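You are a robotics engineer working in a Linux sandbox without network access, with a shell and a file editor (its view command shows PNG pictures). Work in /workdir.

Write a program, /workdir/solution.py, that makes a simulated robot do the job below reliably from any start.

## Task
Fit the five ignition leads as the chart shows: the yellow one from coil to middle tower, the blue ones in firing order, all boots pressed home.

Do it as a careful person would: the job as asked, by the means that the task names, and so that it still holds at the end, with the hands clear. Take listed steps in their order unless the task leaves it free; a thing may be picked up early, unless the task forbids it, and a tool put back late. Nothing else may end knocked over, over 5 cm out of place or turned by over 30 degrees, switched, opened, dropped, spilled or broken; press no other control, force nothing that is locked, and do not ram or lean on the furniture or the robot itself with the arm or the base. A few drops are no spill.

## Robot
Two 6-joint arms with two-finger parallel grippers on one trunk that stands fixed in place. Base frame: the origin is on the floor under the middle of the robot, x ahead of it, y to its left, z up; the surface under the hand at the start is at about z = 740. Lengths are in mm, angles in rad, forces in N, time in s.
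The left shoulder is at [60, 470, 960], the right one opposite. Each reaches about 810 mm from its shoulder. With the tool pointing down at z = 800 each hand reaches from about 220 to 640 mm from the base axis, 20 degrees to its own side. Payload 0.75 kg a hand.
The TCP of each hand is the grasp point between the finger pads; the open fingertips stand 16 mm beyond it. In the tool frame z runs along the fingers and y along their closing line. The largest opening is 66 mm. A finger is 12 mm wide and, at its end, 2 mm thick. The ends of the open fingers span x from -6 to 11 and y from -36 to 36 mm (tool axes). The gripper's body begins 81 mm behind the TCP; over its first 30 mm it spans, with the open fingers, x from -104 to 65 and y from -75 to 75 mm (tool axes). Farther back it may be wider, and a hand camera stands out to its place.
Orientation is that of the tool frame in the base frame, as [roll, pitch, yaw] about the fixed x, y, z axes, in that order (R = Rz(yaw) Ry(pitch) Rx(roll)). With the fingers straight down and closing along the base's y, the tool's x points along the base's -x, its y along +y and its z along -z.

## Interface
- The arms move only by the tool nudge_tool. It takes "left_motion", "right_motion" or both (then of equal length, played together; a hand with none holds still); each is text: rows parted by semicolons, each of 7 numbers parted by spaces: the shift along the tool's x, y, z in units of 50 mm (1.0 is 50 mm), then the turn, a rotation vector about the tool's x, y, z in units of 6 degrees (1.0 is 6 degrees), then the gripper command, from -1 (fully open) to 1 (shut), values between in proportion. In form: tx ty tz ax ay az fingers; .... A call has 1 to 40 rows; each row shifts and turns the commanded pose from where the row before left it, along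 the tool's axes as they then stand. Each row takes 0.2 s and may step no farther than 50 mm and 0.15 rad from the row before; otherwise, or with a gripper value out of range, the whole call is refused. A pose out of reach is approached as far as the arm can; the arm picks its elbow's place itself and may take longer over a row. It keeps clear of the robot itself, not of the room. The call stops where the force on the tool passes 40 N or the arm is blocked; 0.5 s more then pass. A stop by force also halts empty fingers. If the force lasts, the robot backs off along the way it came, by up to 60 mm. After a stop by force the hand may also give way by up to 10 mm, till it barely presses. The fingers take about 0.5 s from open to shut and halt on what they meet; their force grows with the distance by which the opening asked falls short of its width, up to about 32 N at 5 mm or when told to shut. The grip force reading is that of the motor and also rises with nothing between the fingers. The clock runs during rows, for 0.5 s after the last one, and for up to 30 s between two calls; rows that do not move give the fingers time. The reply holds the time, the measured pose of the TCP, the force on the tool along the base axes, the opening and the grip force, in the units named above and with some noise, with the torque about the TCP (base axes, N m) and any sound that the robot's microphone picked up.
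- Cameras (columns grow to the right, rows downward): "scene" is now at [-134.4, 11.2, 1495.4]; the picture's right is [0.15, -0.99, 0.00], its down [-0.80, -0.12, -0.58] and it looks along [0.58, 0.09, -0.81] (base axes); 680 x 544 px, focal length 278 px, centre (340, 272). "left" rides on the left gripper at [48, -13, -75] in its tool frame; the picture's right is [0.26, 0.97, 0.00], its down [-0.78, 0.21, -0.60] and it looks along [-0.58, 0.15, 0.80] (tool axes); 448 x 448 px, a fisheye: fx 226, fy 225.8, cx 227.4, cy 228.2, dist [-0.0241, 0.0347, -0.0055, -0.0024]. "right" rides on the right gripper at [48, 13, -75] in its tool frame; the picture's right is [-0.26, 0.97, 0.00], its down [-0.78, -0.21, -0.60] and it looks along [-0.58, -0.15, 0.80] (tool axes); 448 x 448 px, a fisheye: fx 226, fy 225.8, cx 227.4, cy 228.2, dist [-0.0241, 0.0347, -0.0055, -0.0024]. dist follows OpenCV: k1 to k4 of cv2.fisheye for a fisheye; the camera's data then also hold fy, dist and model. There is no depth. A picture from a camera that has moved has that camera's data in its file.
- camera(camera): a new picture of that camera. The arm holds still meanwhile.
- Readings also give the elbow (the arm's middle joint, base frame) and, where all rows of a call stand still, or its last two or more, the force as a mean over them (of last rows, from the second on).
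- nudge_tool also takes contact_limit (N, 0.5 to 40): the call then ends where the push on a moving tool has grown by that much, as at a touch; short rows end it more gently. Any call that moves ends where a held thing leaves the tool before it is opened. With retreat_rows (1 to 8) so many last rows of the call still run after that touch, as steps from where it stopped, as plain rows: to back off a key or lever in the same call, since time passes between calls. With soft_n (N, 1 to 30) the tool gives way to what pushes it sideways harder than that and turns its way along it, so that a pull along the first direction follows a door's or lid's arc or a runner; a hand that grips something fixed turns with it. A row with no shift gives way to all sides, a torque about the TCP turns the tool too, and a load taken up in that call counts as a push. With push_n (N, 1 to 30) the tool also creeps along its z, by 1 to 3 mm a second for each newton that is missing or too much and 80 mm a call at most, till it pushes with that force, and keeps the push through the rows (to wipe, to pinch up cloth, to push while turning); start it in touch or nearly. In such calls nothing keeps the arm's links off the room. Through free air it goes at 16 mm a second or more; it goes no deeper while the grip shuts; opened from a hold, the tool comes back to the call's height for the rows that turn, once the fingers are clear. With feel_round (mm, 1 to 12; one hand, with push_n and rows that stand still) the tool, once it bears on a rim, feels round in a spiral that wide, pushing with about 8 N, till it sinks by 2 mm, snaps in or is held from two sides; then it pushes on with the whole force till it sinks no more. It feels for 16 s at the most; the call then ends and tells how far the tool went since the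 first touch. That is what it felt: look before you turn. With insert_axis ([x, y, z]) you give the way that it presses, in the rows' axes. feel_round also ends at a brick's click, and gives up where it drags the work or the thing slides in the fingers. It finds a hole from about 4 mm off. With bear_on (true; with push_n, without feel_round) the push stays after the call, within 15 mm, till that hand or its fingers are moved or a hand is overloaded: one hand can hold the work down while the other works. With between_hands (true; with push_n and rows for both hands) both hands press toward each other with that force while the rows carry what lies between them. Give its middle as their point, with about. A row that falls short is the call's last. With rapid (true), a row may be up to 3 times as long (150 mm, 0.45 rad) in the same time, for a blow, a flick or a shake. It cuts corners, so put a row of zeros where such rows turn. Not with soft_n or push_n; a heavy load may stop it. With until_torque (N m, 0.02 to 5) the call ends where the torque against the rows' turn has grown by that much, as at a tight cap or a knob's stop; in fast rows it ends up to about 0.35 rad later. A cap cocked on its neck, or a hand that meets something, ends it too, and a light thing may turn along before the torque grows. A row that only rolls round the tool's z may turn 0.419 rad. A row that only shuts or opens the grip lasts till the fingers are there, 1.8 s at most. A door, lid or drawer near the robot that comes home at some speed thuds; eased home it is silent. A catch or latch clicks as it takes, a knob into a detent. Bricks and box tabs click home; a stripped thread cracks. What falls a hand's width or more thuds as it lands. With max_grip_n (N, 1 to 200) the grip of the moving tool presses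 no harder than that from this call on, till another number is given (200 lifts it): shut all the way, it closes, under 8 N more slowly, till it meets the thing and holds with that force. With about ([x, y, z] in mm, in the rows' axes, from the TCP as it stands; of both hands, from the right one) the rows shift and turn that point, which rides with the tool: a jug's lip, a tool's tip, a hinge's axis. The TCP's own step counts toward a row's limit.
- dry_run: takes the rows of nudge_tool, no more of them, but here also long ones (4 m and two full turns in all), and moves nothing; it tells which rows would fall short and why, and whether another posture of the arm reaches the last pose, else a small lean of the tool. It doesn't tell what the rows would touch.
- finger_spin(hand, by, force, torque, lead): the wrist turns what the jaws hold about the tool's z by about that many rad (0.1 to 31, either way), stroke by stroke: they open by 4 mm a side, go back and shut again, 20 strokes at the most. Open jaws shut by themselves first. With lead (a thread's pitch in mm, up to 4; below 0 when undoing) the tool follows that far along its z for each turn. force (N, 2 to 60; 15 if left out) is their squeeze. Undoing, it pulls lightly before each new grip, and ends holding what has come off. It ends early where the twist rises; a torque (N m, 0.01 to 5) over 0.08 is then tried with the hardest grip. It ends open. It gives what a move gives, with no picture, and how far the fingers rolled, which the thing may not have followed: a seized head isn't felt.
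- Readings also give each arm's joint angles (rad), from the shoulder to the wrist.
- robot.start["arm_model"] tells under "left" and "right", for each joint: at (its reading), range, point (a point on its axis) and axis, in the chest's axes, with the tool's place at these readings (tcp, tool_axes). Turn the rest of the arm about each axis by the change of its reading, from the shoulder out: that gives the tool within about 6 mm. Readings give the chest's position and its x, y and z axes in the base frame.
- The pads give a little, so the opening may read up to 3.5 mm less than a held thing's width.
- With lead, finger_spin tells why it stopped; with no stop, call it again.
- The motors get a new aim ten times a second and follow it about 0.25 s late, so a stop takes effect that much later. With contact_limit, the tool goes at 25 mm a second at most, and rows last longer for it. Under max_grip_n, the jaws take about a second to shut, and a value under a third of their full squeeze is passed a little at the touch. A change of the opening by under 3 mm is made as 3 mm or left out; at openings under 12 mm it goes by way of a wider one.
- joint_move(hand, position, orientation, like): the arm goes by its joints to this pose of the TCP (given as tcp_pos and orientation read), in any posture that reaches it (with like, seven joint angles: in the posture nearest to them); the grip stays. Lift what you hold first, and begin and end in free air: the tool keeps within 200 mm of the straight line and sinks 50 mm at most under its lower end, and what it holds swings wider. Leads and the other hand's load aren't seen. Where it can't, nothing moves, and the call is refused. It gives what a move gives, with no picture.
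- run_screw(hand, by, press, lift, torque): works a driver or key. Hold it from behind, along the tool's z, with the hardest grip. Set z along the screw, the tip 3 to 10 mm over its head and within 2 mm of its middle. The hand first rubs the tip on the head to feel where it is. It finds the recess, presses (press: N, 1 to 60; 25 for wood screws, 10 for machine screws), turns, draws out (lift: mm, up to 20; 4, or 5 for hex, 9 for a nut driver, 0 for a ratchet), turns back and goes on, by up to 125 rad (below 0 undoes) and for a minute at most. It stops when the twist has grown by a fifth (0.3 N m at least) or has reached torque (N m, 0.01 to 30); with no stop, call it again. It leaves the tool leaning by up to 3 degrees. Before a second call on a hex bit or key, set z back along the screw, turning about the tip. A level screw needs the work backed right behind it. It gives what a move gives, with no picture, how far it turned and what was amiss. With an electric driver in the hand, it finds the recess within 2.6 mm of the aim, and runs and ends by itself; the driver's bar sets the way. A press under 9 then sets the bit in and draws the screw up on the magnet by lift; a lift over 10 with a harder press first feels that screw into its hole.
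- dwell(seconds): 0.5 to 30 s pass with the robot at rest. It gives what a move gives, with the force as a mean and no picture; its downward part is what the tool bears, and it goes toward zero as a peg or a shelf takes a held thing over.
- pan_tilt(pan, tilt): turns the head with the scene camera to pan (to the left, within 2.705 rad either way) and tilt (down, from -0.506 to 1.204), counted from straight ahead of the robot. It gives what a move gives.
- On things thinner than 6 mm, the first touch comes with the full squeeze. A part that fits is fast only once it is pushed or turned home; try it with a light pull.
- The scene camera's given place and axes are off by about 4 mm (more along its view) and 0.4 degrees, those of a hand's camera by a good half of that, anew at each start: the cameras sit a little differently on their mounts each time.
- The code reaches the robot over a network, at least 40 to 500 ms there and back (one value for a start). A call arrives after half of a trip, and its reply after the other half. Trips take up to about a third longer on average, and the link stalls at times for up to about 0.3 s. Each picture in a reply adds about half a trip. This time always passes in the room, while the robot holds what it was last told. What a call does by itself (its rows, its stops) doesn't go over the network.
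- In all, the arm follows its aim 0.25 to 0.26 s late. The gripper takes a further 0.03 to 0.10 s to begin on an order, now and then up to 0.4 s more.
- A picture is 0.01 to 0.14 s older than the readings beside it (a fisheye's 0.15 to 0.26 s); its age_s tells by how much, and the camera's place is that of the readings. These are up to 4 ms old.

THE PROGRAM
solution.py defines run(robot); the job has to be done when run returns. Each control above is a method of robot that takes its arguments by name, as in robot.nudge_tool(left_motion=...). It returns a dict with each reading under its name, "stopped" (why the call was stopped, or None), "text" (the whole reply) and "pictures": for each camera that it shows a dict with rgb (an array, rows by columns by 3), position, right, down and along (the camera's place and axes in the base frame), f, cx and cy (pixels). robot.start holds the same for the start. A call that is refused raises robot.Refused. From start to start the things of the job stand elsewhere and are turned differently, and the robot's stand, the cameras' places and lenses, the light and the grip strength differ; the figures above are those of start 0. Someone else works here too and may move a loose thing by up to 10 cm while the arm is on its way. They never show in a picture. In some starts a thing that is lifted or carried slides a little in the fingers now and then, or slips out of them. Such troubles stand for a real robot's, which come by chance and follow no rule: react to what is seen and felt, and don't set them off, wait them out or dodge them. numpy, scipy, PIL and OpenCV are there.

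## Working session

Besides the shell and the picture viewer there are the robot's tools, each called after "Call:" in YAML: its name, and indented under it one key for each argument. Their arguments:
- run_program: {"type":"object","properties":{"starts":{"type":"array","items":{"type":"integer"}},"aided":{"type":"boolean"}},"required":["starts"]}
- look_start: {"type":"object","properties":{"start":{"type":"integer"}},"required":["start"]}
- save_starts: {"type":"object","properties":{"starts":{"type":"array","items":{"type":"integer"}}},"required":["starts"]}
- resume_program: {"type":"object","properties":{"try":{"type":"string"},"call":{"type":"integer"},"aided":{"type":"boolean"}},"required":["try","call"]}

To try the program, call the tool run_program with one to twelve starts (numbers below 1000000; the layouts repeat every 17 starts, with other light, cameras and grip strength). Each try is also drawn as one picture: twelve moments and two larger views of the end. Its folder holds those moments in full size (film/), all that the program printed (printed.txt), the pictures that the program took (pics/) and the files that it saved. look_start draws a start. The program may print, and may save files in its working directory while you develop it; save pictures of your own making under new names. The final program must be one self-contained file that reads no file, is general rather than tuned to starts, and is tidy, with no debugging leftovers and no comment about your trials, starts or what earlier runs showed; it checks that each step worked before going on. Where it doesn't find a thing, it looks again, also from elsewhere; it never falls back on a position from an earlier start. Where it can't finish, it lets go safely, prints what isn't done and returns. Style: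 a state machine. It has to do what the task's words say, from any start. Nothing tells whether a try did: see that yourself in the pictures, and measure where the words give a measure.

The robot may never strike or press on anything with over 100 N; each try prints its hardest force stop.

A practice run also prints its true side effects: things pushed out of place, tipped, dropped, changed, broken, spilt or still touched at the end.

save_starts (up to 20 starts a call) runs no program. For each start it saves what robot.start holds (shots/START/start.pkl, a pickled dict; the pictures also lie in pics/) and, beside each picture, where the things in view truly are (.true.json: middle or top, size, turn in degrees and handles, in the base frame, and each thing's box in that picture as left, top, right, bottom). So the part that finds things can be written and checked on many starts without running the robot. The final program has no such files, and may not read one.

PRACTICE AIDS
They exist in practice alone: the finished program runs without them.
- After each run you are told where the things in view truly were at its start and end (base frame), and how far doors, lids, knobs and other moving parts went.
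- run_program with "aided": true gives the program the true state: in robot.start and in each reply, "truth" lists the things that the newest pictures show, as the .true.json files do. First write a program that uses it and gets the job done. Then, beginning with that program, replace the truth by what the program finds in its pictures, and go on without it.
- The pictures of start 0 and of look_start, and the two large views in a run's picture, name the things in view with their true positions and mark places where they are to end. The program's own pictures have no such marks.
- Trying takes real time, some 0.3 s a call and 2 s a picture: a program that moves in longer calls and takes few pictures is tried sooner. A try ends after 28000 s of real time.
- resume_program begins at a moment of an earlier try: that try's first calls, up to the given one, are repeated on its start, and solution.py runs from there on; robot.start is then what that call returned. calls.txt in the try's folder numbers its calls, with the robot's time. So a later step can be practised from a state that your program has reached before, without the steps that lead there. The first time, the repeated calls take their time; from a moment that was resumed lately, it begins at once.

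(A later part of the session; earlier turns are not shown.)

```bash
cd /workdir && cat parts/5_job.py
```

```text
# ---------------------------------------------------------------- the job

# The far towers come first, then the middle one, then the near ones: the fingers come from the near side.
ORDER = ('lead 1', 'lead 3', 'coil lead', 'lead 2', 'lead 4')
DIP = rad(33)           # how far the fingers lean toward the tip of a boot that they take
CABLE_DIP = rad(10)     # the same for a hand that takes the cable behind the boot
LEAN = rad(35)          # how far the upper boot of a hanging lead leans toward the other hand
# For each kind of lower boot: how far to the side it then hangs, and how much of the cable the arch takes up.
ARCHES = {('tower', 'blue'): (140, 100), ('plug', 'blue'): (115, 90), ('tower', 'yellow'): (167, 143)}
EMPTY = 1               # fingers that shut further than this hold nothing
SUNK = 6.5              # a nose that is this deep in its hole has found it
PUSHES = (4, 9, 13, 17, 21, 24, 27, 30)
PATIENCE = 30           # so many setbacks end the attempt
# Views of the engine for each arm: the TCP in the engine's frame, the azimuth and the dip in degrees.
SURVEY = {'left': (((-120, 270, 1000), -10, 80), ((-55, 330, 905), -5, 60), ((-30, 225, 895), -15, 42),
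                   ((-20, 430, 910), -75, 65), ((-190, 230, 890), -15, 58)),
          'right': (((-95, 50, 980), 20, 80), ((-45, 0, 920), 5, 62), ((-25, 0, 895), -8, 42),
                    ((-50, -150, 930), 70, 70), ((-190, 20, 890), 5, 58))}
INSPECTION = {'left': (((-160, 240, 950), -10, 38),),
              'right': (((-160, 40, 950), 5, 38), ((-150, -80, 950), -5, 38))}


def holes_of(lead):
    """The hole that is filled first, by the right hand, and the other one."""
    return ('middle tower', 'coil') if lead == 'coil lead' else (f'tower {lead[-1]}', f'plug {lead[-1]}')


class Job:
    """The state machine: each state is a method that gives the next one."""

    def __init__(self, robot):
        self.rig = Rig(robot)
        self.left, self.right = self.rig.arms
        self.seated = []        # the holes in which a boot has clicked home
        self.surveyed = False
        self.holder = None      # the arm that lifts the lead
        self.target = None      # the boot that it is to take
        self.landing = None     # where that is set down again, if it only has to come away from the edge
        self.tried = []         # where a boot was reached for without its lead being lifted
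        self.least = CLEAR      # the likeness from which a blot on the table counts as a boot
        self.setbacks = 0
        self.strikes = 0        # setbacks since the hands were last empty or a boot was seated
        self.pans = itertools.cycle((0, .4, -.4))

    @property
    def engine(self):
        return self.rig.engine

    @property
    def todo(self):
        return [lead for lead in ORDER if not set(holes_of(lead)).issubset(self.seated)]

    @property
    def lead(self):
        return self.todo[0]

    @property
    def plugged(self):
        """The hole in which the present lead sits with one end, if any."""
        return next((hole for hole in holes_of(self.lead) if hole in self.seated), None)

    @property
    def busy(self):
        """The arms that hold a boot."""
        return [arm for arm in self.rig.arms if arm.held]

    @property
    def lane(self):
        """The x of the line before the engine over which leads are handled."""
        return min(self.engine.state[0] - 150, 380)

    def run(self):
        state = self.survey
        while state:
            try:
                state = state()
            except Setback as trouble:
                print(f'{state.__name__}: {trouble}')
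                self.setbacks += 1
                self.strikes += 1
                state = self.recover if self.setbacks < PATIENCE else self.give_up

    # ------------------------------------------------------------ finding the engine

    def park(self, *arms):
        self.rig.follow({arm: arm.path(np.array([300, 380 * arm.sign, 1050.]), facing(0, rad(90))) for arm in arms})

    def look_elsewhere(self, trouble):
        """Turns the head for the next look, and gives the setback to be raised."""
        self.rig.call('pan_tilt', pan=next(self.pans), tilt=.92)
        return Setback(trouble)

    def within_reach(self, arm, local, azimuth, dip):
        """A pose given in the engine's frame and in degrees, drawn toward the shoulder as far as need be."""
        place, axes = self.engine.at(local), facing(rad(azimuth), rad(dip))
        for _ in range(40):
            if arm.slack(place, axes) < .1:
                place = place - 10 * heading(arm.radial(place))
        return place, axes

    def survey(self):
        """Finds the engine, and calibrates each arm against it."""
        rig = self.rig
        self.park(*rig.arms)
        rig.engine, rig.sightings = Engine.find(rig.scene()), []
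        if rig.engine is None:
            raise self.look_elsewhere('the engine is not in sight')
        for arm in rig.arms:
            marks = 0
            for k, pose in enumerate(SURVEY[arm.side]):
                rig.move(arm, *self.within_reach(arm, *pose), rest=1)
                marks += len(rig.calibrate(arm, rig.look(arm), widely=k < 2))
            self.park(arm)
            if marks < 18:
                raise self.look_elsewhere(f'the {arm.side} hand found too few marks on the engine')
        self.surveyed = True
        return self.choose

    def table_map(self):
        """The table in a new picture of the scene, lined up with the engine as the hands found it."""
        view = self.rig.scene()
        seen = Engine.find(view)
        if seen and norm(seen.at(0 * UP) - self.engine.at(0 * UP)) < 35:
            middle, twist = 150 * LEFT, self.engine.axes @ seen.axes.T
            view.place, view.axes = self.engine.at(middle) + twist @ (view.place - seen.at(middle)), twist @ view.axes
        return TableMap(view, self.engine, self.least)

    # ------------------------------------------------------------ from the table into both hands

    def pick_pose(self, boot, tilt, roll):
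        """The pose for a boot on the table: the fingers lean toward its tip, and the gripper away from the robot."""
        axes = grip_axes(unit(across(boot.axis, UP)), about_y(roll) @ -UP, tilt)
        return boot.waist - axes @ (2, 0, 10 + 12 * np.tan(abs(roll))), axes

    def pick_slant(self, arm, boot, caution=1.):
        """The best tilt and roll with which an arm can take a boot off the table; None if it cannot."""
        for roll, tilt in rad(grid([0, -7, 7, -14, 14, 20, 26], [32, 26, 18, 8, -5, -20])):
            place, axes = self.pick_pose(boot, tilt, roll)
            if (min(arm.slack(place + height * UP, axes) for height in (-5, 60, 120)) > .08 * caution
                    and arm.room(place, axes, self.engine) > 10 * caution):
                return tilt, roll
        return None

    def owner(self, boot, arm):
        """The arm on whose side a boot belongs, if the given arm has it."""
        return arm if boot.colour == 'yellow' else self.left if boot.kind == 'plug' else self.right

    def tries_at(self, boot):
        return sum(norm(boot.waist - place) < 25 for place in self.tried)

    def choose(self):
        """Decides which boot is picked up, and by which hand: one at the table's edge, or else one of the next lead."""
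        self.park(*self.rig.arms)
        self.strikes = 0
        if self.rig.popped:
            return self.press_again
        if not self.todo:
            return self.inspect
        if self.plugged:
            return self.unplug
        table = self.table_map()
        urgent = [(2., boot) for boot in table.boots
                  if boot.likeness > CLEAR and table.at_edge(boot) and self.tries_at(boot) < 2]
        likely = [(chance, boot) for chance, boot in table.ends_of(self.lead, self.todo) if chance > .03]
        options = []
        for chance, boot in urgent + likely:
            for arm in self.rig.arms:
                slant = self.pick_slant(arm, boot)
                if slant:
                    tilt, roll = slant
                    own = self.owner(boot, arm) is arm
                    stays = tilt > rad(22) and not roll and not (arm is self.left and self.passes_on())
                    worth = 4 * chance + boot.likeness + 2 * own + .7 * stays + .5 * tilt - abs(roll)
                    worth -= 2 * crowding(table.view, boot) + 1.5 * self.tries_at(boot)
                    too_near = chance > 1 or roll > rad(10) and self.tries_at(boot) < 2
                    landing = table.landing(boot) if too_near else None
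                    if not landing or self.pick_slant(arm, landing):
                        options.append((worth, arm, boot, landing))
        if not options:
            self.least = FAINT
            raise self.look_elsewhere(f'no boot of {self.lead} is in sight and in reach')
        _, self.holder, self.target, self.landing = max(options, key=lambda option: option[0])
        return self.pick

    def pick(self):
        """Takes the chosen boot off the table."""
        rig, arm, boot = self.rig, self.holder, self.target
        slant = self.pick_slant(arm, boot)
        self.tried.append(boot.waist)
        arm.opening = 66
        for height, reach in ((120, 30), (60, 6)):
            place, axes = self.pick_pose(boot, *slant)
            rig.move(arm, place + height * UP, axes, rest=1)
            view = rig.look(arm)
            boot = find_lying(boot, [view], self.engine.table, reach)
            if boot.likeness < .72 and boot.likeness + boot.agreement(view) < .95:
                raise Setback('the boot is not where it was seen')
            slant = self.pick_slant(arm, boot) or self.pick_slant(arm, boot, .5)
            if not slant:
                raise Setback(f'the {arm.side} hand does not get at the boot')
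        place, axes = self.pick_pose(boot, *slant)
        arm.opening = 2 * boot.radius + 15 - 14 * abs(slant[1])
        rig.move(arm, place + 20 * UP, axes, .6)
        rig.settle(arm, place + 8 * UP, axes, 1.2)
        for height in range(5, -9, -2):
            above = rig.nudge(arm, place + height * UP, axes)[2] - place[2]
            if height + 1.6 < above < 2.5 or height + 5 < above < 5:
                break
        if above > 5:
            raise Setback('the fingers do not get down to the table')
        self.grip(arm, boot)
        self.least = CLEAR
        if self.landing:
            return self.draw_in
        rig.move(arm, place + 70 * UP, axes, .5)
        self.tried.pop()
        return self.hang

    def draw_in(self):
        """Sets a boot down again away from the table's edge, keeping it low."""
        arm = self.holder
        self.rig.back_off(arm, 8 * AHEAD + 25 * UP)
        place, axes = self.pick_pose(self.landing, *self.pick_slant(arm, self.landing))
        for height in (30, 8):
            self.rig.move(arm, place + height * UP, axes, .4)
        self.let_go(arm)
        return self.choose

    def grip(self, arm, boot, by_cable=False):
        """Shuts the fingers on a boot, or on its cable, and checks what they hold."""
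        self.rig.jaws(arm, 0)
        width = arm.width
        if not (EMPTY < width < 8 if by_cable else -4.5 < width - 2 * boot.radius < 1.5):
            arm.held = None
            self.rig.jaws(arm, 2 * boot.radius + 15)
            raise Setback(f'the {arm.side} fingers shut to {width} mm, so not on the lead')
        boot = boot.relative_to(*arm.pose())
        arm.held = Boot(boot.kind, boot.colour, across(boot.tip, LEFT), across(boot.axis, LEFT))
        arm.held_width = width

    def let_go(self, arm):
        """Opens the fingers and draws them back."""
        boot, arm.held = arm.held, None
        self.rig.jaws(arm, 2 * boot.radius + 13)
        self.rig.back_off(arm, -60 * arm.pose()[1][:, 2])

    def passes_on(self):
        """Whether the left hand cannot reach the lead's second hole, and has to pass that end on."""
        return self.lead == 'coil lead' or not self.approaches(self.left, holes_of(self.lead)[1])

    def dangle(self):
        """The holder's pose for letting the lead arch toward the other hand, and how the lower boot then hangs."""
        arm, length = self.holder, CABLES[self.lead]
        way = -arm.sign * LEFT
        kind = 'plug' if (arm.held.kind, arm.held.colour) == ('tower', 'blue') else 'tower'
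        reach, lost = ARCHES[kind, arm.held.colour]
        root = np.array([self.lane, 0, self.engine.table + 140]) + (180 - .45 * length) * way
        lower = Boot(kind, arm.held.colour, root, .4 * np.exp((240 - length) / 90) * way - UP)
        lower.tip = lower.at(-lower.length)
        root = root - reach * way + (length - lost) * UP
        axis = -np.sin(LEAN) * way - np.cos(LEAN) * UP
        return *arm.holding(root + arm.held.length * axis, arm.outward(root), axis), lower

    def lift(self, arm):
        """Lifts the lead by one end till it hangs free.

        A boot from the table stays level till its cable leads the right way, so that this passes under the gripper.
        An upright one goes straight up first, since the loose end may have fallen in between the towers.
        """
        self.holder, now = arm, arm.pose()[0]
        place, axes, _ = self.dangle()
        if norm(now - place) > 30 and arm.boot().axis[2] < -.7:
            tops = np.linspace(np.r_[now[:2], place[2] + 60], place, 8)
            self.rig.move(arm, next((top for top in tops if arm.slack(top, axes) > .15), place), axes, .4)
        elif norm(now - place) > 30:
            way_up = np.array([place[0] - 50, place[1] + 60 * arm.sign, max(place[2] - 200, 940)])
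            self.rig.move(arm, way_up, grip_axes(arm.sign * LEFT, AHEAD - 2 * UP, rad(15)), .7)
        self.rig.move(arm, place, axes, .3)

    def hang(self):
        if self.owner(self.holder.held, self.holder) is not self.holder:
            return self.lay_down
        self.lift(self.holder)
        return self.catch

    def watch(self, arm, boot, reach):
        """Looks for a hanging boot till it is still, within reach of a place: ahead, aside and above.

        Gives the boot and the last picture.
        """
        steps = grid(*(np.linspace(-size, size, count) for size, count in zip(reach, (28, 41, 29))))
        last = None
        for _ in range(12):
            view = self.rig.look(arm)
            ray = unit(across(boot.waist - view.place, UP))
            ways = [turn(lean * ray) @ boot.axis for lean in rad(np.arange(-36, 37, 12))]
            shifts = steps @ np.array([ray, np.cross(UP, ray), UP])
            found = find_in_air(boot, [view], shifts[self.engine.clearance(boot.waist + shifts) > 40], ways, rad(5))
            if found.likeness < .4 or last and norm(view.pixels(found.waist) - view.pixels(last.waist)) < 1.5:
                break
            last = found
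            self.rig.call('dwell', seconds=.7)
        return found, view

    def find_hanging(self, arm, boot, azimuth, reach):
        """Locates a boot that hangs in the air by two clear views of it; None if there are none."""
< truncated lines 307-389 >
...height in (-25, 50))
            worth = min(slack, .3) * (1 - .3 * abs(azimuth - wish))
            inward = arm.sign * (azimuth - arm.radial(waist)) < 0
            if inward == bool(wish) and worth > .04:
                ways[azimuth] = worth
        return ways

    def approach(self, arm, hole):
        """The azimuth from which an arm best comes to a hole."""
        ways = self.approaches(arm, hole)
        if not ways:
            raise Setback(f'{hole} is out of the {arm.side} arm\'s reach')
        return max(ways, key=ways.get)

    def carry(self):
        """Brings both ends before their holes."""
        first, second = holes_of(self.lead)
        if self.passes_on():
            tip = self.engine.at((-75, 140, 835))
            azimuth = self.left.outward(tip)
        else:
            tip, azimuth = self.engine.mark(second) + (-40, 45, 45), self.approach(self.left, second)
        self.rig.follow({self.left: self.left.path(*self.left.holding(tip, azimuth), .7),
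                         self.right: self.right.path(*self.right.holding(self.engine.mark(first) + (-60, 0, 55),
                                                                         self.approach(self.right, first)), .7)})
        return self.seat_first

    def gauge(self, arm):
        """Measures how the boot sits in the fingers; gives the picture."""
        view = self.rig.look(arm)
        boot = find_held(arm.held, view.from_tool(*arm.pose(view.posture)))
        if boot.likeness < .3:
            raise Setback(f'the boot is not to be made out in the {arm.side} fingers')
        if boot.likeness > .45:
            arm.held = boot
        if not arm.holds_well():
            raise Setback(f'the boot has shifted too far in the {arm.side} fingers')
        return view

    def touch(self, arm, aim, azimuth, level):
        """Sets the boot's nose down at a place, and bears on it the harder the deeper it gets below a level.

        Gives where the tip came to rest, and lifts it again; gives None if it has sunk into the hole instead.
        """
        def sunk():
            return level - arm.boot().tip[2] > SUNK

        rig = self.rig
        try:
            rig.settle(arm, *arm.holding(aim + 3 * UP, azimuth))
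            for depth, force, due in ((1, 0, -9), (5, 0, 1.8), (9, 3, 2.2), (10, 9, SUNK)):
                rig.nudge(arm, *arm.holding(aim - depth * UP, azimuth), -force * UP)
                tip = arm.boot().tip
                if sunk() or level - tip[2] < due:
                    break
            if force and not sunk():    # a nose that is wedged in the lip may slip in as the load changes
                rig.relax(arm, -2 * UP)
            if not sunk():
                rig.nudge(arm, *arm.holding(aim + 4 * UP, azimuth))
        except Setback:
            if not (sunk() and arm.holds_well()):
                raise
        return None if sunk() else tip

    def feel_in(self, arm, mouth, azimuth, spread):
        """Touches the likeliest places for a hole till the boot's nose sinks in; tells if it did.

        The nearer the hole, the lower the rounded nose comes to rest: so each touch tells where to try next.
        """
        radius, steps = arm.held.nose_radius, np.arange(-6, 6.1, .25)
        spots = grid(steps, steps, steps[::2] / 2).reshape(len(steps), len(steps), -1, 3)
        odds = (1 + norm((spots + .5 * UP) / (1.1, .8, .9) / spread, axis=-1) ** 2 / 3) ** -3
        spots = mouth + spots @ about_z(azimuth).T
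        for _ in range(10):
            aim = spots.mean(2).reshape(-1, 3)[cv2.GaussianBlur(odds.sum(2), (0, 0), 3).argmax()]
            tip = self.touch(arm, aim, azimuth, mouth[2])
            if tip is None:
                return True
            gap = norm(across(tip - spots, UP), axis=-1)
            sag = radius - np.sqrt(radius ** 2 - np.clip(radius + .3 - gap, 0, radius) ** 2)
            odds *= .08 + np.exp(-((spots[..., 2] - tip[2] - sag) / .6) ** 2)
            odds *= 1 - .8 * np.exp(-gap ** 4)
        return False

    def push(self, arm, azimuth, forces):
        """Pushes the boot down till it clicks, with the next of the forces whenever it does not give."""
        rig, forces = self.rig, list(forces)
        tip = start = arm.boot().tip
        try:
            while forces and not rig.clicked and tip[2] > start[2] - arm.held.nose:
                rig.nudge(arm, *arm.holding(np.r_[start[:2], tip[2] - 3], azimuth), -forces[0] * UP)
                last, tip = tip, arm.boot().tip
                if tip[2] > last[2] - 2:
                    forces.pop(0)
        except Setback:
            if not arm.holds_well():
                raise
        rig.relax(arm, -(4 if rig.clicked else 1) * UP)

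    def press_home(self, arm, hole, azimuth, rounds):
        """Presses a boot that is in its hole till it clicks, which it does only when it stands straight.

        After each push the fingers open, so that it can right itself.  Tells whether it clicked.
        """
        rig, home = self.rig, self.fitted(hole).tip[2]
        try:
            for count in range(rounds):
                self.push(arm, azimuth, PUSHES[:5 + count])
                boot = arm.boot()
                rig.jaws(arm, 2 * boot.radius + 6)
                if rig.clicked:
                    break
                boot.tip[2] = max(boot.tip[2], home)
                rig.settle(arm, *arm.holding(boot.tip, azimuth), 1)
                self.grip(arm, boot)
        except Setback:
            if not rig.clicked:
                raise
        clicked, rig.clicked = rig.clicked, False
        return clicked

    def fitted(self, hole):
        """A boot as it stands when it is home in a hole."""
        colour = 'yellow' if hole in holes_of('coil lead') else 'blue'
        boot = Boot('plug' if hole.startswith('plug') else 'tower', colour, self.engine.mark(hole), -UP)
        boot.tip[2] -= boot.nose
        return boot

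    def confirm(self, hole, views):
        """Strikes a hole off the seated ones if a view shows a gap where its boot should stand."""
        if min(self.fitted(hole).cover(view) for view in views) < .5:
            self.seated.remove(hole)
            raise Setback(f'the boot has come out of {hole}')

    def seat(self, arm, hole):
        """Steers the held boot into a hole, presses it home and lets go."""
        rig, mark, azimuth = self.rig, self.engine.mark(hole), self.approach(arm, hole)
        mouth, rig.clicked = mark, False
        for height, spread in ((42, 1), (30, 2)):
            rig.move(arm, *arm.holding(mouth + height * UP, azimuth), .7, rest=1)
            view = self.gauge(arm)
            for _, place in self.engine.spots(view, hole, 5)[:1]:
                mouth = mark + across(place - mark, unit(place - view.place))
            rig.move(arm, *arm.holding(mouth + 10 * UP, azimuth), .5)
            if self.feel_in(arm, mouth, azimuth, spread):
                break
        else:
            raise Setback(f'the boot does not go into {hole}')
        if not self.press_home(arm, hole, azimuth, 5):
            raise Setback(f'the boot did not click into {hole}')
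        self.seated.append(hole)
        self.strikes = 0
        self.let_go(arm)
        self.confirm(hole, [rig.look(arm)])

    def seat_first(self):
        self.seat(self.right, holes_of(self.lead)[0])
        if self.passes_on():
            return self.pass_on
        self.park(self.right)
        return self.seat_second

    def pass_on(self):
        """The right hand takes the boot that hangs under the left fingers."""
        rig, left, right = self.rig, self.left, self.right
        tip = self.engine.at((-120, 80, 835))
        azimuth = max(right.radial(tip) + rad(45), rad(80))
        rig.move(right, self.engine.at((-150, -70, 960)), right.pose()[1])
        rig.move(right, self.engine.at((-150, -70, 930)), facing(azimuth, DIP))
        rig.move(left, *left.holding(tip, left.outward(tip)), .5)
        boot = self.find_hanging(right, left.boot(), azimuth, (25, 25, 20))
        if boot is None:
            raise Setback('the boot under the left fingers is not to be seen')
        self.take_hanging(right, boot, azimuth)
        self.let_go(left)
        self.park(left)
        return self.seat_second

    def seat_second(self):
        hole, arm = holes_of(self.lead)[1], self.busy[-1]
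        if hole == 'coil':
            self.rig.move(arm, *arm.holding(self.engine.at((-95, -60, 880)), self.approach(arm, hole)), .6)
        self.seat(arm, hole)
        return self.choose

    def inspect(self):
        """Looks at all ten boots once more, and takes the hands away."""
        for arm in self.rig.arms:
            arm.opening, views = 66, []
            for pose in INSPECTION[arm.side]:
                self.rig.move(arm, *self.within_reach(arm, *pose), .7, rest=1)
                views.append(self.rig.look(arm))
            self.park(arm)
            for hole in self.seated:
                if hole.startswith('plug') == (arm is self.left):
                    self.confirm(hole, views)
        if self.rig.popped:
            return self.choose
        print('all five leads are fitted')
        return None

    # ------------------------------------------------------------ after a setback

    def draw_clear(self, arm):
        """Lifts a low boot, which may jam in its hole at first; or opens empty fingers and draws them back."""
        if not arm.held:
            self.rig.jaws(arm, max(arm.opening, 32))
        place, axes = arm.pose()
        if place[2] < (930 if arm.held else 1000):
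            for _ in range(3):
                with contextlib.suppress(Setback):
                    return self.rig.back_off(arm, 45 * UP if arm.held else -60 * axes[:, 2])

    def recover(self):
        """Finds out what the hands still hold, draws them clear, and goes on from there."""
        rig = self.rig
        rig.call('dwell', seconds=1)
        for arm in self.busy:
            if arm.width < EMPTY or self.strikes > 5:   # lost, or so caught up that it cannot even be laid down
                arm.held = None
        for arm in rig.arms:
            self.draw_clear(arm)
        if not self.surveyed:
            return self.survey
        if not self.busy:
            return self.choose
        if self.landing and self.strikes <= 2:
            return self.draw_in
        if self.strikes > 2 or not all(arm.holds_well() for arm in self.busy):
            return self.lay_down
        if self.plugged:
            if len(self.busy) == 2:
                self.let_go(self.left)
                self.park(self.left)
            return self.pass_on if self.left.held and self.passes_on() else self.seat_second
        if len(self.busy) == 2:
            return self.carry
        self.holder = self.busy[0]
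        self.park(rig.other(self.holder))
        return self.lay_down if self.holder.has_cable else self.hang

    def laid(self, arm, way, y):
        """The pose in which an arm's boot is just over the table, pointing a way, with its cable beginning at y."""
        axes = grip_axes(way, -UP, rad(25))
        root = axes @ arm.held.at(arm.held.length)
        return np.array([self.lane, y - root[1], self.engine.table + 28]), axes

    def lay_down(self):
        """Puts down what the hands hold, stretched out along the table, to begin this lead afresh."""
        rig, length = self.rig, CABLES[self.lead]
        if len(self.busy) == 2:
            if not self.plugged:
                shift = (self.lane - min(arm.pose()[0][0] for arm in rig.arms)) * AHEAD
                rig.follow({arm: arm.path(arm.pose()[0] + shift, arm.pose()[1], .5) for arm in rig.arms})
            self.let_go(min(rig.arms, key=lambda arm: arm.pose()[0][2] + 70 * (arm.holds_well() and not arm.has_cable)))
        arm, = self.busy
        self.park(rig.other(arm))
        if self.plugged:
            tip = self.engine.at(min(.8 * length, 260) * heading(arm.sign * rad(130)) + 785 * UP)
            for height in (110, 0):
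                rig.move(arm, *arm.holding(tip + height * UP, arm.outward(tip), .4 * arm.sign * LEFT - UP), .5)
        elif self.owner(arm.held, arm) is arm:
            self.lift(arm)
            rig.move(arm, *self.laid(arm, arm.sign * LEFT, arm.sign * (length + 10)), .4)
        else:
            place, axes = self.laid(arm, -arm.sign * LEFT, 20 * arm.sign)
            for height in (120, 0):
                rig.move(arm, place + height * UP, axes, .5)
        self.let_go(arm)
        return self.choose

    def take_seated(self, hole):
        """Takes hold of the boot that stands in a hole; gives the arm that has it and its azimuth."""
        arm = self.left if hole.startswith('plug') and self.approaches(self.left, hole) else self.right
        boot, azimuth = self.fitted(hole), self.approach(arm, hole)
        arm.opening = 2 * boot.radius + 16
        self.rig.move(arm, boot.waist - 70 * heading(azimuth) + 45 * UP, facing(azimuth, DIP), rest=1)
        self.confirm(hole, [self.rig.look(arm)])
        self.take(arm, boot, azimuth)
        return arm, azimuth

    def press_again(self):
        """Presses the seated boots once more, the last first, till the one that has come loose clicks."""
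        self.rig.popped = self.rig.clicked = False
        for hole in self.seated[::-1]:
            arm, azimuth = self.take_seated(hole)
            try:
                clicked = self.press_home(arm, hole, azimuth, 2)
                self.let_go(arm)
            finally:
                arm.held = None
            self.park(arm)
            if clicked:
                break
        return self.choose

    def unplug(self):
        """Pulls out the one seated boot of the lead, to get hold of its loose end again."""
        rig, hole = self.rig, self.plugged
        arm, _ = self.take_seated(hole)
        self.holder, self.landing, rig.clicked = arm, None, True
        place, axes = arm.pose()
        for force in PUSHES:
            if rig.nudge(arm, place + 4 * UP, axes, force * UP)[2] > place[2] + 10:
                break
        else:
            rig.relax(arm)
            self.let_go(arm)
            raise Setback(f'the boot does not come out of {hole}')
        self.seated.remove(hole)
        rig.back_off(arm, (place[2] + 70 - arm.pose()[0][2]) * UP)
        self.gauge(arm)
        return self.hang

    def give_up(self):
        """Lets go of everything, takes the hands away and tells what is left."""
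        steps = [self.lay_down] * bool(self.busy) + [lambda arm=arm: self.rig.jaws(arm, 40) for arm in self.rig.arms]
        for step in steps + [lambda arm=arm: self.park(arm) for arm in self.rig.arms]:
            try:
                step()
            except Setback as trouble:
                print(f'give_up: {trouble}')
        print('not done:', ', '.join(self.todo) or 'the last check')
        return None


def run(robot):
    Job(robot).run()
```

```bash
cd /workdir && sed -n 300,395p parts/5_job.py
```

```text
                break
            last = found
            self.rig.call('dwell', seconds=.7)
        return found, view

    def find_hanging(self, arm, boot, azimuth, reach):
        """Locates a boot that hangs in the air by two clear views of it; None if there are none."""
        rig, axes, views = self.rig, facing(azimuth, DIP), []
        steps = np.arange(-9, 9.1, 1.5)
        arm.opening = 66
        for aside, above in ((0, 25), (20, 0), (-20, 0), (35, 45), (-35, 45)):
            stand = about_z(azimuth) @ (-45 if views else -80, aside * arm.sign, above)
            rig.move(arm, boot.waist + stand, axes, .6 if views else 1, rest=1)
            if views:
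                ray = unit(boot.waist - views[0].place)
                shifts = grid(np.arange(-30, 30.1, 1.5), steps, steps) @ np.array([ray, np.cross(UP, ray), UP])
                found = find_in_air(boot, [*views, rig.look(arm)], shifts, [boot.axis], rad(2))
                if found.likeness > .64:
                    return found
            else:
                found, view = self.watch(arm, boot, reach)
                if found.likeness > .56:
                    boot, views = found, [view]
        return None

    def take_pose(self, boot, azimuth, by_cable):
        axes = grip_axes(boot.axis, heading(azimuth), CABLE_DIP if by_cable else DIP)
        return boot.at(boot.length + 28) if by_cable else boot.waist - axes @ (2, 0, 5), axes

    def take_hanging(self, arm, boot, wish, by_cable=False):
        """Takes a boot that may hang askew, from as near an azimuth as the wrist allows without winding round."""
        def worth(azimuth):
            q = arm.joints(*self.take_pose(boot, azimuth, by_cable))
            return min(arm.chain.slack(q), .2) - .1 * abs(azimuth - wish) - (np.abs(q - arm.q).max() > 2)

        self.take(arm, boot, max(wish + rad(np.arange(-40, 41, 5)), key=worth), by_cable)

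    def take(self, arm, boot, azimuth, by_cable=False):
        """Takes an upright boot from the side; or its cable, so that the other hand can take the boot."""
        place, axes = self.take_pose(boot, azimuth, by_cable)
        arm.opening = 2 * boot.radius + 16
        self.rig.move(arm, place - 35 * heading(azimuth), axes, .6)
        self.rig.settle(arm, place, axes, 1.2)
        self.grip(arm, boot, by_cable)

    def bring_round(self, arm, lower, azimuth):
        """Looks farther afield for the lower boot of a bent lead, and has the holder bring it to its place."""
        rig, sightings = self.rig, []
        for side in (-arm.sign, 0, arm.sign):
            stand = lower.waist + about_z(azimuth) @ (-85, 25 * side, 45)
            rig.move(arm, stand, facing(azimuth + rad(15) * side, DIP), .6, rest=1)
            sightings.append(self.watch(arm, lower.shifted(about_z(azimuth) @ (30, 90 * side, 5)), (95, 60, 45))[0])
        found = max(sightings, key=lambda boot: boot.likeness)
        if found.likeness < .56:
            return None
        shift = across(lower.waist - found.waist, UP)
        place, axes = self.holder.pose()
        rig.move(self.holder, place + .85 * shift, axes, .2)
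        return self.find_hanging(arm, found.shifted(.85 * shift), azimuth, (50, 50, 30))

    def catch(self):
        """The free hand takes the lower end."""
        arm, lower = self.rig.other(self.holder), self.dangle()[2]
        azimuth = arm.outward(lower.tip)
        boot = self.find_hanging(arm, lower, azimuth, (55, 55, 38)) or self.bring_round(arm, lower, azimuth)
        if boot is None:
            self.strikes += 1
            raise Setback('no boot hangs where the length of the lead would put it')
        self.take_hanging(arm, boot, azimuth, by_cable=arm is self.left and self.passes_on())
        if self.holder.held.axis[2] < np.sin(rad(22)) or self.holder is self.left and self.passes_on():
            return self.turn_over
        return self.carry

    def turn_over(self):
        """Hangs the lead from the other hand, so that the first can take its end anew."""
        arm, self.holder = self.holder, self.rig.other(self.holder)
        place, axes, lower = self.dangle()
        self.rig.follow({self.holder: self.holder.path(place, axes, .6),
                         arm: arm.path(*arm.holding(lower.tip, arm.outward(lower.tip), lower.axis), .6)})
        self.let_go(arm)
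        return self.catch

    # ------------------------------------------------------------ into the holes

    def approaches(self, arm, hole):
        """The azimuths from which an arm can come to a hole, each with its worth."""
        wish = rad(70) if hole == 'coil' else 0.
        ways, waist = {}, self.engine.mark(hole) + 18 * UP
        for azimuth in wish + rad(np.arange(-30, 31, 5)):
            slack = min(arm.slack(waist + height * UP, facing(azimuth, DIP)) for height in (-25, 50))
            worth = min(slack, .3) * (1 - .3 * abs(azimuth - wish))
            inward = arm.sign * (azimuth - arm.radial(waist)) < 0
            if inward == bool(wish) and worth > .04:
                ways[azimuth] = worth
        return ways
```

```bash
cd /workdir && cat parts/4_arms.py
```

```text
# ---------------------------------------------------------------- arms and motion

STIFFNESS = np.array([100, 200, 250, 40, 120, 25.])     # N m per rad of each joint
SHARED_LAG = np.array([.4, 0, .3, .5, .4, .5])          # how much one way's lag tells of the other's
DEAD = rad(.07)                                         # a joint is not moved by less
DECK = 180, 833                                         # the front edge and the top of the robot's own deck


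class Setback(Exception):
    """A step did not work out."""


class Arm:
    """One arm: its calibration, its motors' friction and what it was last told."""

    def __init__(self, side, start):
        self.side = side
        self.sign = 1 if side == 'left' else -1
        self.chain = Chain(start['arm_model'][side], np.array(start['chest position']))
        self.offset = np.zeros(6)
        self.mount_error = np.zeros(6)
        self.lag = rad([[.12, 1.5, .4, .45, .2, -.1], [-.18, -.55, -.45, .2, -.1, -.25]])
        self.way = np.zeros(6, int)
        self.opening = 66.
        self.held = None        # the boot in the fingers, in the tool's frame
        self.held_width = 0.    # the opening when it was taken
        self.read(start)
        self.aim = self.q.copy()
        place, axes = self.chain.pose(self.q)
        camera = View(start['pictures'][side])
        self.mount = (camera.place - place) @ axes, axes.T @ camera.axes

    def read(self, reply):
        axes = Rotation.from_euler('xyz', reply[self.side + '_orientation']).as_matrix()
        self.q = self.chain.joints(np.array(reply[self.side + '_tcp_pos']), axes)
        self.width = reply[self.side + '_gripper_width']

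    def pose(self, q=None):
        """The true place and axes of the tool."""
        return self.chain.pose((self.q if q is None else q) + self.offset)

    def joints(self, place, axes):
        return self.chain.joints(place, axes) - self.offset

    def slack(self, place, axes):
        return self.chain.slack(self.joints(place, axes))

    def radial(self, place):
        """The azimuth from the shoulder to a place."""
        x, y, _ = place - self.chain.shoulder
        return np.arctan2(y, x)

    def outward(self, place):
        """An azimuth for the fingers at a place that keeps the wrist well bent."""
        return self.radial(place) + self.sign * rad(28)

    def holding(self, tip, azimuth, axis=-UP):
        """The tool's pose that holds its boot with the tip at a place, pointing down or along an axis."""
        side = unit(across(LEFT, self.held.axis))
        axes = grip_axes(axis, heading(azimuth), 0) @ np.array([self.held.axis, side, np.cross(self.held.axis, side)])
        return tip - axes @ self.held.tip, axes

    def boot(self):
        """The held boot in the base frame."""
        return self.held.placed(*self.pose())

    @property
    def has_cable(self):
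        """Whether the fingers hold the cable behind the boot instead of the boot."""
        return self.held_width < 10

    def holds_well(self):
        """Whether the grip is still as it has to be for pressing the boot home."""
        placed = -7 < self.held.waist[0] < 14 and rad(17) < np.arcsin(self.held.axis[2]) < rad(50)
        return abs(self.width - self.held_width) < 2.5 and (placed or self.has_cable)

    def hull(self, place, axes):
        """Points on the outside of the gripper, short of its fingertips."""
        points = np.r_[grid([-8, 8], [-27, 27], [-35]), grid([-18, 18], [-36, 36], [-65]),
                       grid([-25, 25], [-75, -38, 0, 38, 75], [-81, -111]),
                       grid([53, 77], -13 * self.sign + np.array([-12, 12]), [-68, -92]),
                       grid([-104], [-23, 23], [-90]), grid([-112], [-23, 23], [-118]), grid([-65], [-23, 23], [-100]),
                       grid([-30, 30], [-30, 30], [-160, -215])]
        return place + points @ axes.T

    def room(self, place, axes, engine):
        """How far the gripper is from the engine, and from the robot's deck both truly and as its motors tell."""
        hull = self.hull(place, axes)
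        both = np.r_[hull, self.hull(*self.chain.pose(self.joints(place, axes)))]
        return min(engine.clearance(hull).min(), (both[:, ::2] - DECK).max(1).min())

    def camera_pose(self, q):
        place, axes = self.pose(q)
        return (place + axes @ (self.mount[0] + self.mount_error[:3]),
                axes @ turn(self.mount_error[3:]) @ self.mount[1])

    def posture_of(self, view):
        """The joints that a fresh picture's own camera data stand for."""
        axes = view.axes @ self.mount[1].T
        return self.chain.joints(view.place - axes @ self.mount[0], axes)

    def path(self, place, axes, speed=1., start=None):
        """Postures, one a row, that take the tool straight to a pose, easing in and out."""
        start = self.q if start is None else start
        end = self.joints(place, axes)
        if self.chain.slack(end) < 0:
            raise Setback(f'a pose is out of the {self.side} arm\'s reach')
        origin, postures = self.pose(start)[0], []
        for t in np.linspace(0, 1, 25):
            q = start + (end - start) * t
            for _ in range(4):
                point = self.pose(q)[0]
                levers = self.chain.levers(q + self.offset, point)[:, :3]
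                miss = origin + (place - origin) * t - point
                q[:3] += np.linalg.solve(levers.T @ levers + 400 * np.eye(3), levers.T @ miss)
            postures.append(q)
        steps = [max(norm(place - origin) / 24 / 28, np.abs(b - a).max() / .1,
                     norm(turn_vector(self.pose(a)[1].T @ self.pose(b)[1])) / .095)
                 for a, b in zip(postures, postures[1:])]
        length = np.r_[0, np.cumsum(np.array(steps) / speed + 1e-9)]
        rows = int(length[-1] + min(3, length[-1])) + 1
        pace = np.minimum(np.minimum(np.arange(rows), np.arange(rows)[::-1]) + 1, 4)
        marks = np.cumsum(pace) / pace.sum() * length[-1]
        return list(np.array([np.interp(marks, length, joint) for joint in np.transpose(postures)]).T)

    def lead(self, path):
        """Motor aims for a path: each joint is led by the lag that friction gives it that way."""
        held, aim, aims = self.q, self.aim, []
        self.driven = np.zeros(6, bool)
        for q in path:
            moves = np.abs(q - held) > DEAD
            self.way = np.where(moves, q > held, self.way)
            self.driven |= moves
            held = np.where(moves, q, held)
            aim = np.where(moves, q - self.lag[self.way, range(6)], aim)
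            aims.append(aim)
        return aims

    def bearing(self, q, force):
        """The motor aim for a posture in which the tool presses with a force.

        Joints that need not move are aimed at the middle of their friction, so that they stay put.
        """
        share = ramp(q - self.q, -3 * DEAD, 3 * DEAD)
        bend = self.chain.levers(q + self.offset, self.pose(q)[0]).T @ force / 1000 / STIFFNESS
        return q + bend - (1 - share) * self.lag[0] - share * self.lag[1]

    def learn_lag(self):
        """Draws the lags toward what the last free move showed."""
        used = self.way, range(6)
        surprise = np.clip(self.q - self.aim - self.lag[used], -rad(1), rad(1)) * self.driven
        self.lag[used] += .55 * surprise
        self.lag[1 - self.way, range(6)] += SHARED_LAG * surprise
        self.lag = np.clip(self.lag, -rad(2), rad(3.2))

    def fill(self, aims):
        """The aims with rows put in between wherever a step would be too long."""
        filled = [self.aim]
        for aim in aims:
            last = filled[-1]
            (p, a), (r, b) = self.chain.pose(last), self.chain.pose(aim)
            parts = int(max(norm(r - p) / 46, norm(turn_vector(a.T @ b)) / .14)) + 1
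            filled += [last + (aim - last) * (k + 1) / parts for k in range(parts)]
        return filled[1:]

    def rows(self, aims):
        """The text of the rows that lead through the aims."""
        rows = []
        for last, aim in zip([self.aim, *aims], aims):
            (p, a), (r, b) = self.chain.pose(last), self.chain.pose(aim)
            row = [*(r - p) @ a / 50, *turn_vector(a.T @ b) / rad(6), 1 - self.opening / 33]
            rows.append(' '.join(f'{value:.5f}' for value in row))
        return '; '.join(rows)


class Rig:
    """The robot with both arms, their cameras and their calibration against the engine."""

    def __init__(self, robot):
        self.robot = robot
        self.left, self.right = self.arms = Arm('left', robot.start), Arm('right', robot.start)
        self.engine = None
        self.sightings = []
        self.clicked = False    # the boot in hand has been heard to go home
        self.popped = False     # another one has been heard to come loose

    def other(self, arm):
        return self.right if arm is self.left else self.left

    def call(self, control, **arguments):
        """Works one of the robot's controls and takes in the readings and sounds of its reply."""
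        try:
            reply = getattr(self.robot, control)(**arguments)
        except self.robot.Refused as refusal:
            raise Setback(str(refusal)) from None
        for arm in self.arms:
            if arm.side + '_tcp_pos' in reply:
                arm.read(reply)
        for sound in re.findall('snap|click|pop', ' '.join(re.findall('heard.*', reply['text']))):
            self.popped |= sound == 'pop' and not self.clicked
            self.clicked = sound != 'pop'
        return reply

    def send(self, aims, rest=0):
        """Plays motor aims, a list for each arm that moves, and then rests for some rows."""
        aims = {arm: arm.fill(path) or [arm.aim] for arm, path in aims.items()}
        count = max(map(len, aims.values())) + rest
        for first in range(0, count, 40):
            chunk = {arm: [path[min(k, len(path) - 1)] for k in range(first, min(first + 40, count))]
                     for arm, path in aims.items()}
            reply = self.call('nudge_tool', **{arm.side + '_motion': arm.rows(chunk[arm]) for arm in chunk})
            stop = reply['stopped'] or 'approached as far' in reply['text'] and 'an arm fell short'
            for arm in chunk:
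                arm.aim = arm.q.copy() if stop else chunk[arm][-1]
            if stop:
                raise Setback(stop)

    def follow(self, paths, rest=0):
        """Takes the arms along paths through free air, in step with each other."""
        beats = np.linspace(0, 1, max(map(len, paths.values())) + 1)[1:]
        self.send({arm: arm.lead(np.transpose([np.interp(beats, np.linspace(0, 1, len(path) + 1), joint)
                                               for joint in np.transpose([arm.q, *path])]))
                   for arm, path in paths.items()}, rest)
        for arm in paths:
            arm.learn_lag()

    def move(self, arm, place, axes, speed=1., rest=0):
        self.follow({arm: arm.path(place, axes, speed)}, rest)

    def settle(self, arm, place, axes, within=.8):
        """Moves to a pose and makes up for friction till the tool is within so many mm of it."""
        for _ in range(6):
            self.move(arm, place, axes, .6, rest=1)
            if norm(arm.pose()[0] - place) < within:
                return

    def nudge(self, arm, place, axes, force=(0, 0, 0)):
        """A short move that may meet something, bearing on it with a force; gives the TCP's place."""
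        q = arm.joints(place, axes)
        aim = arm.bearing(q, force) if any(force) else arm.lead([q])[0]
        self.send({arm: [(arm.aim + aim) / 2, aim]}, rest=1)
        return arm.pose()[0]

    def relax(self, arm, force=(0, 0, 0)):
        """Takes the push off an arm, down to a force."""
        aim = arm.bearing(arm.q, force)
        self.send({arm: [(arm.aim + aim) / 2, aim]}, rest=1)

    def back_off(self, arm, shift):
        """Shifts the tool clear of something; straight up where the arm does not reach that far."""
        place, axes = arm.pose()
        for way in (shift, shift / 2, 40 * UP):
            if arm.slack(place + way, axes) > .02:
                return self.move(arm, place + way, axes, .5)

    def jaws(self, arm, opening):
        arm.opening = opening
        self.send({arm: []}, rest=3)

    def scene(self):
        return View(self.call('camera', camera='scene')['pictures']['scene'])

    def look(self, arm):
        """A picture from a hand's camera, with the camera's true place and axes."""
        view = View(self.call('camera', camera=arm.side)['pictures'][arm.side])
        view.posture = arm.posture_of(view)
        view.place, view.axes = arm.camera_pose(view.posture)
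        return view

    def calibrate(self, arm, view, widely=False):
        """Adds the marks in a view to the calibration and corrects the view; gives the rays to them."""
        for reach in ((None, 6, 3) if widely else (4,)):
            rays = self.engine.sight(view, reach) if reach else self.engine.sight_widely(view)
            if len(rays) < (3 if widely else 1):
                return {}
            self.adjust(self.sightings + [(arm, view.posture, rays)])
            view.place, view.axes = arm.camera_pose(view.posture)
        self.sightings.append((arm, view.posture, rays))
        return rays

    def adjust(self, sightings):
        """Fits the engine's place and the arms' joint offsets and camera mounts to the sightings."""
        spread = np.r_[30, 30, 1.5, rad(3), np.tile(np.r_[rad([1, .5, .5, 3, 3, 3]), [2] * 3, rad([.3] * 3)], 2)]
        centre = np.r_[self.engine.state[:2], 0, self.engine.state[3], np.zeros(24)]
        data = [(arm, posture, np.array([MARKS[name][1] for name in rays]), np.array(list(rays.values())),
                 np.array([[200 if MARKS[name][0] == 'bolt' else 450] for name in rays]))
                for arm, posture, rays in sightings]

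        def misses(scaled):
            values = centre + scaled * spread
            self.engine.state = values[:4]
            for arm, own in zip(self.arms, values[4:].reshape(2, 12)):
                arm.offset, arm.mount_error = own[:6], own[6:]
            out = [scaled]
            for arm, posture, marks, rays, weight in data:
                place, axes = arm.camera_pose(posture)
                miss = (unit(self.engine.at(marks) - place) @ axes - rays) * weight
                out.append((miss / (1 + (miss ** 2).sum(1, keepdims=True) / 4) ** .25).ravel())
            return np.concatenate(out)

        now = np.r_[self.engine.state, np.concatenate([np.r_[arm.offset, arm.mount_error] for arm in self.arms])]
        misses(least_squares(misses, (now - centre) / spread, max_nfev=12, ftol=1e-4).x)
```

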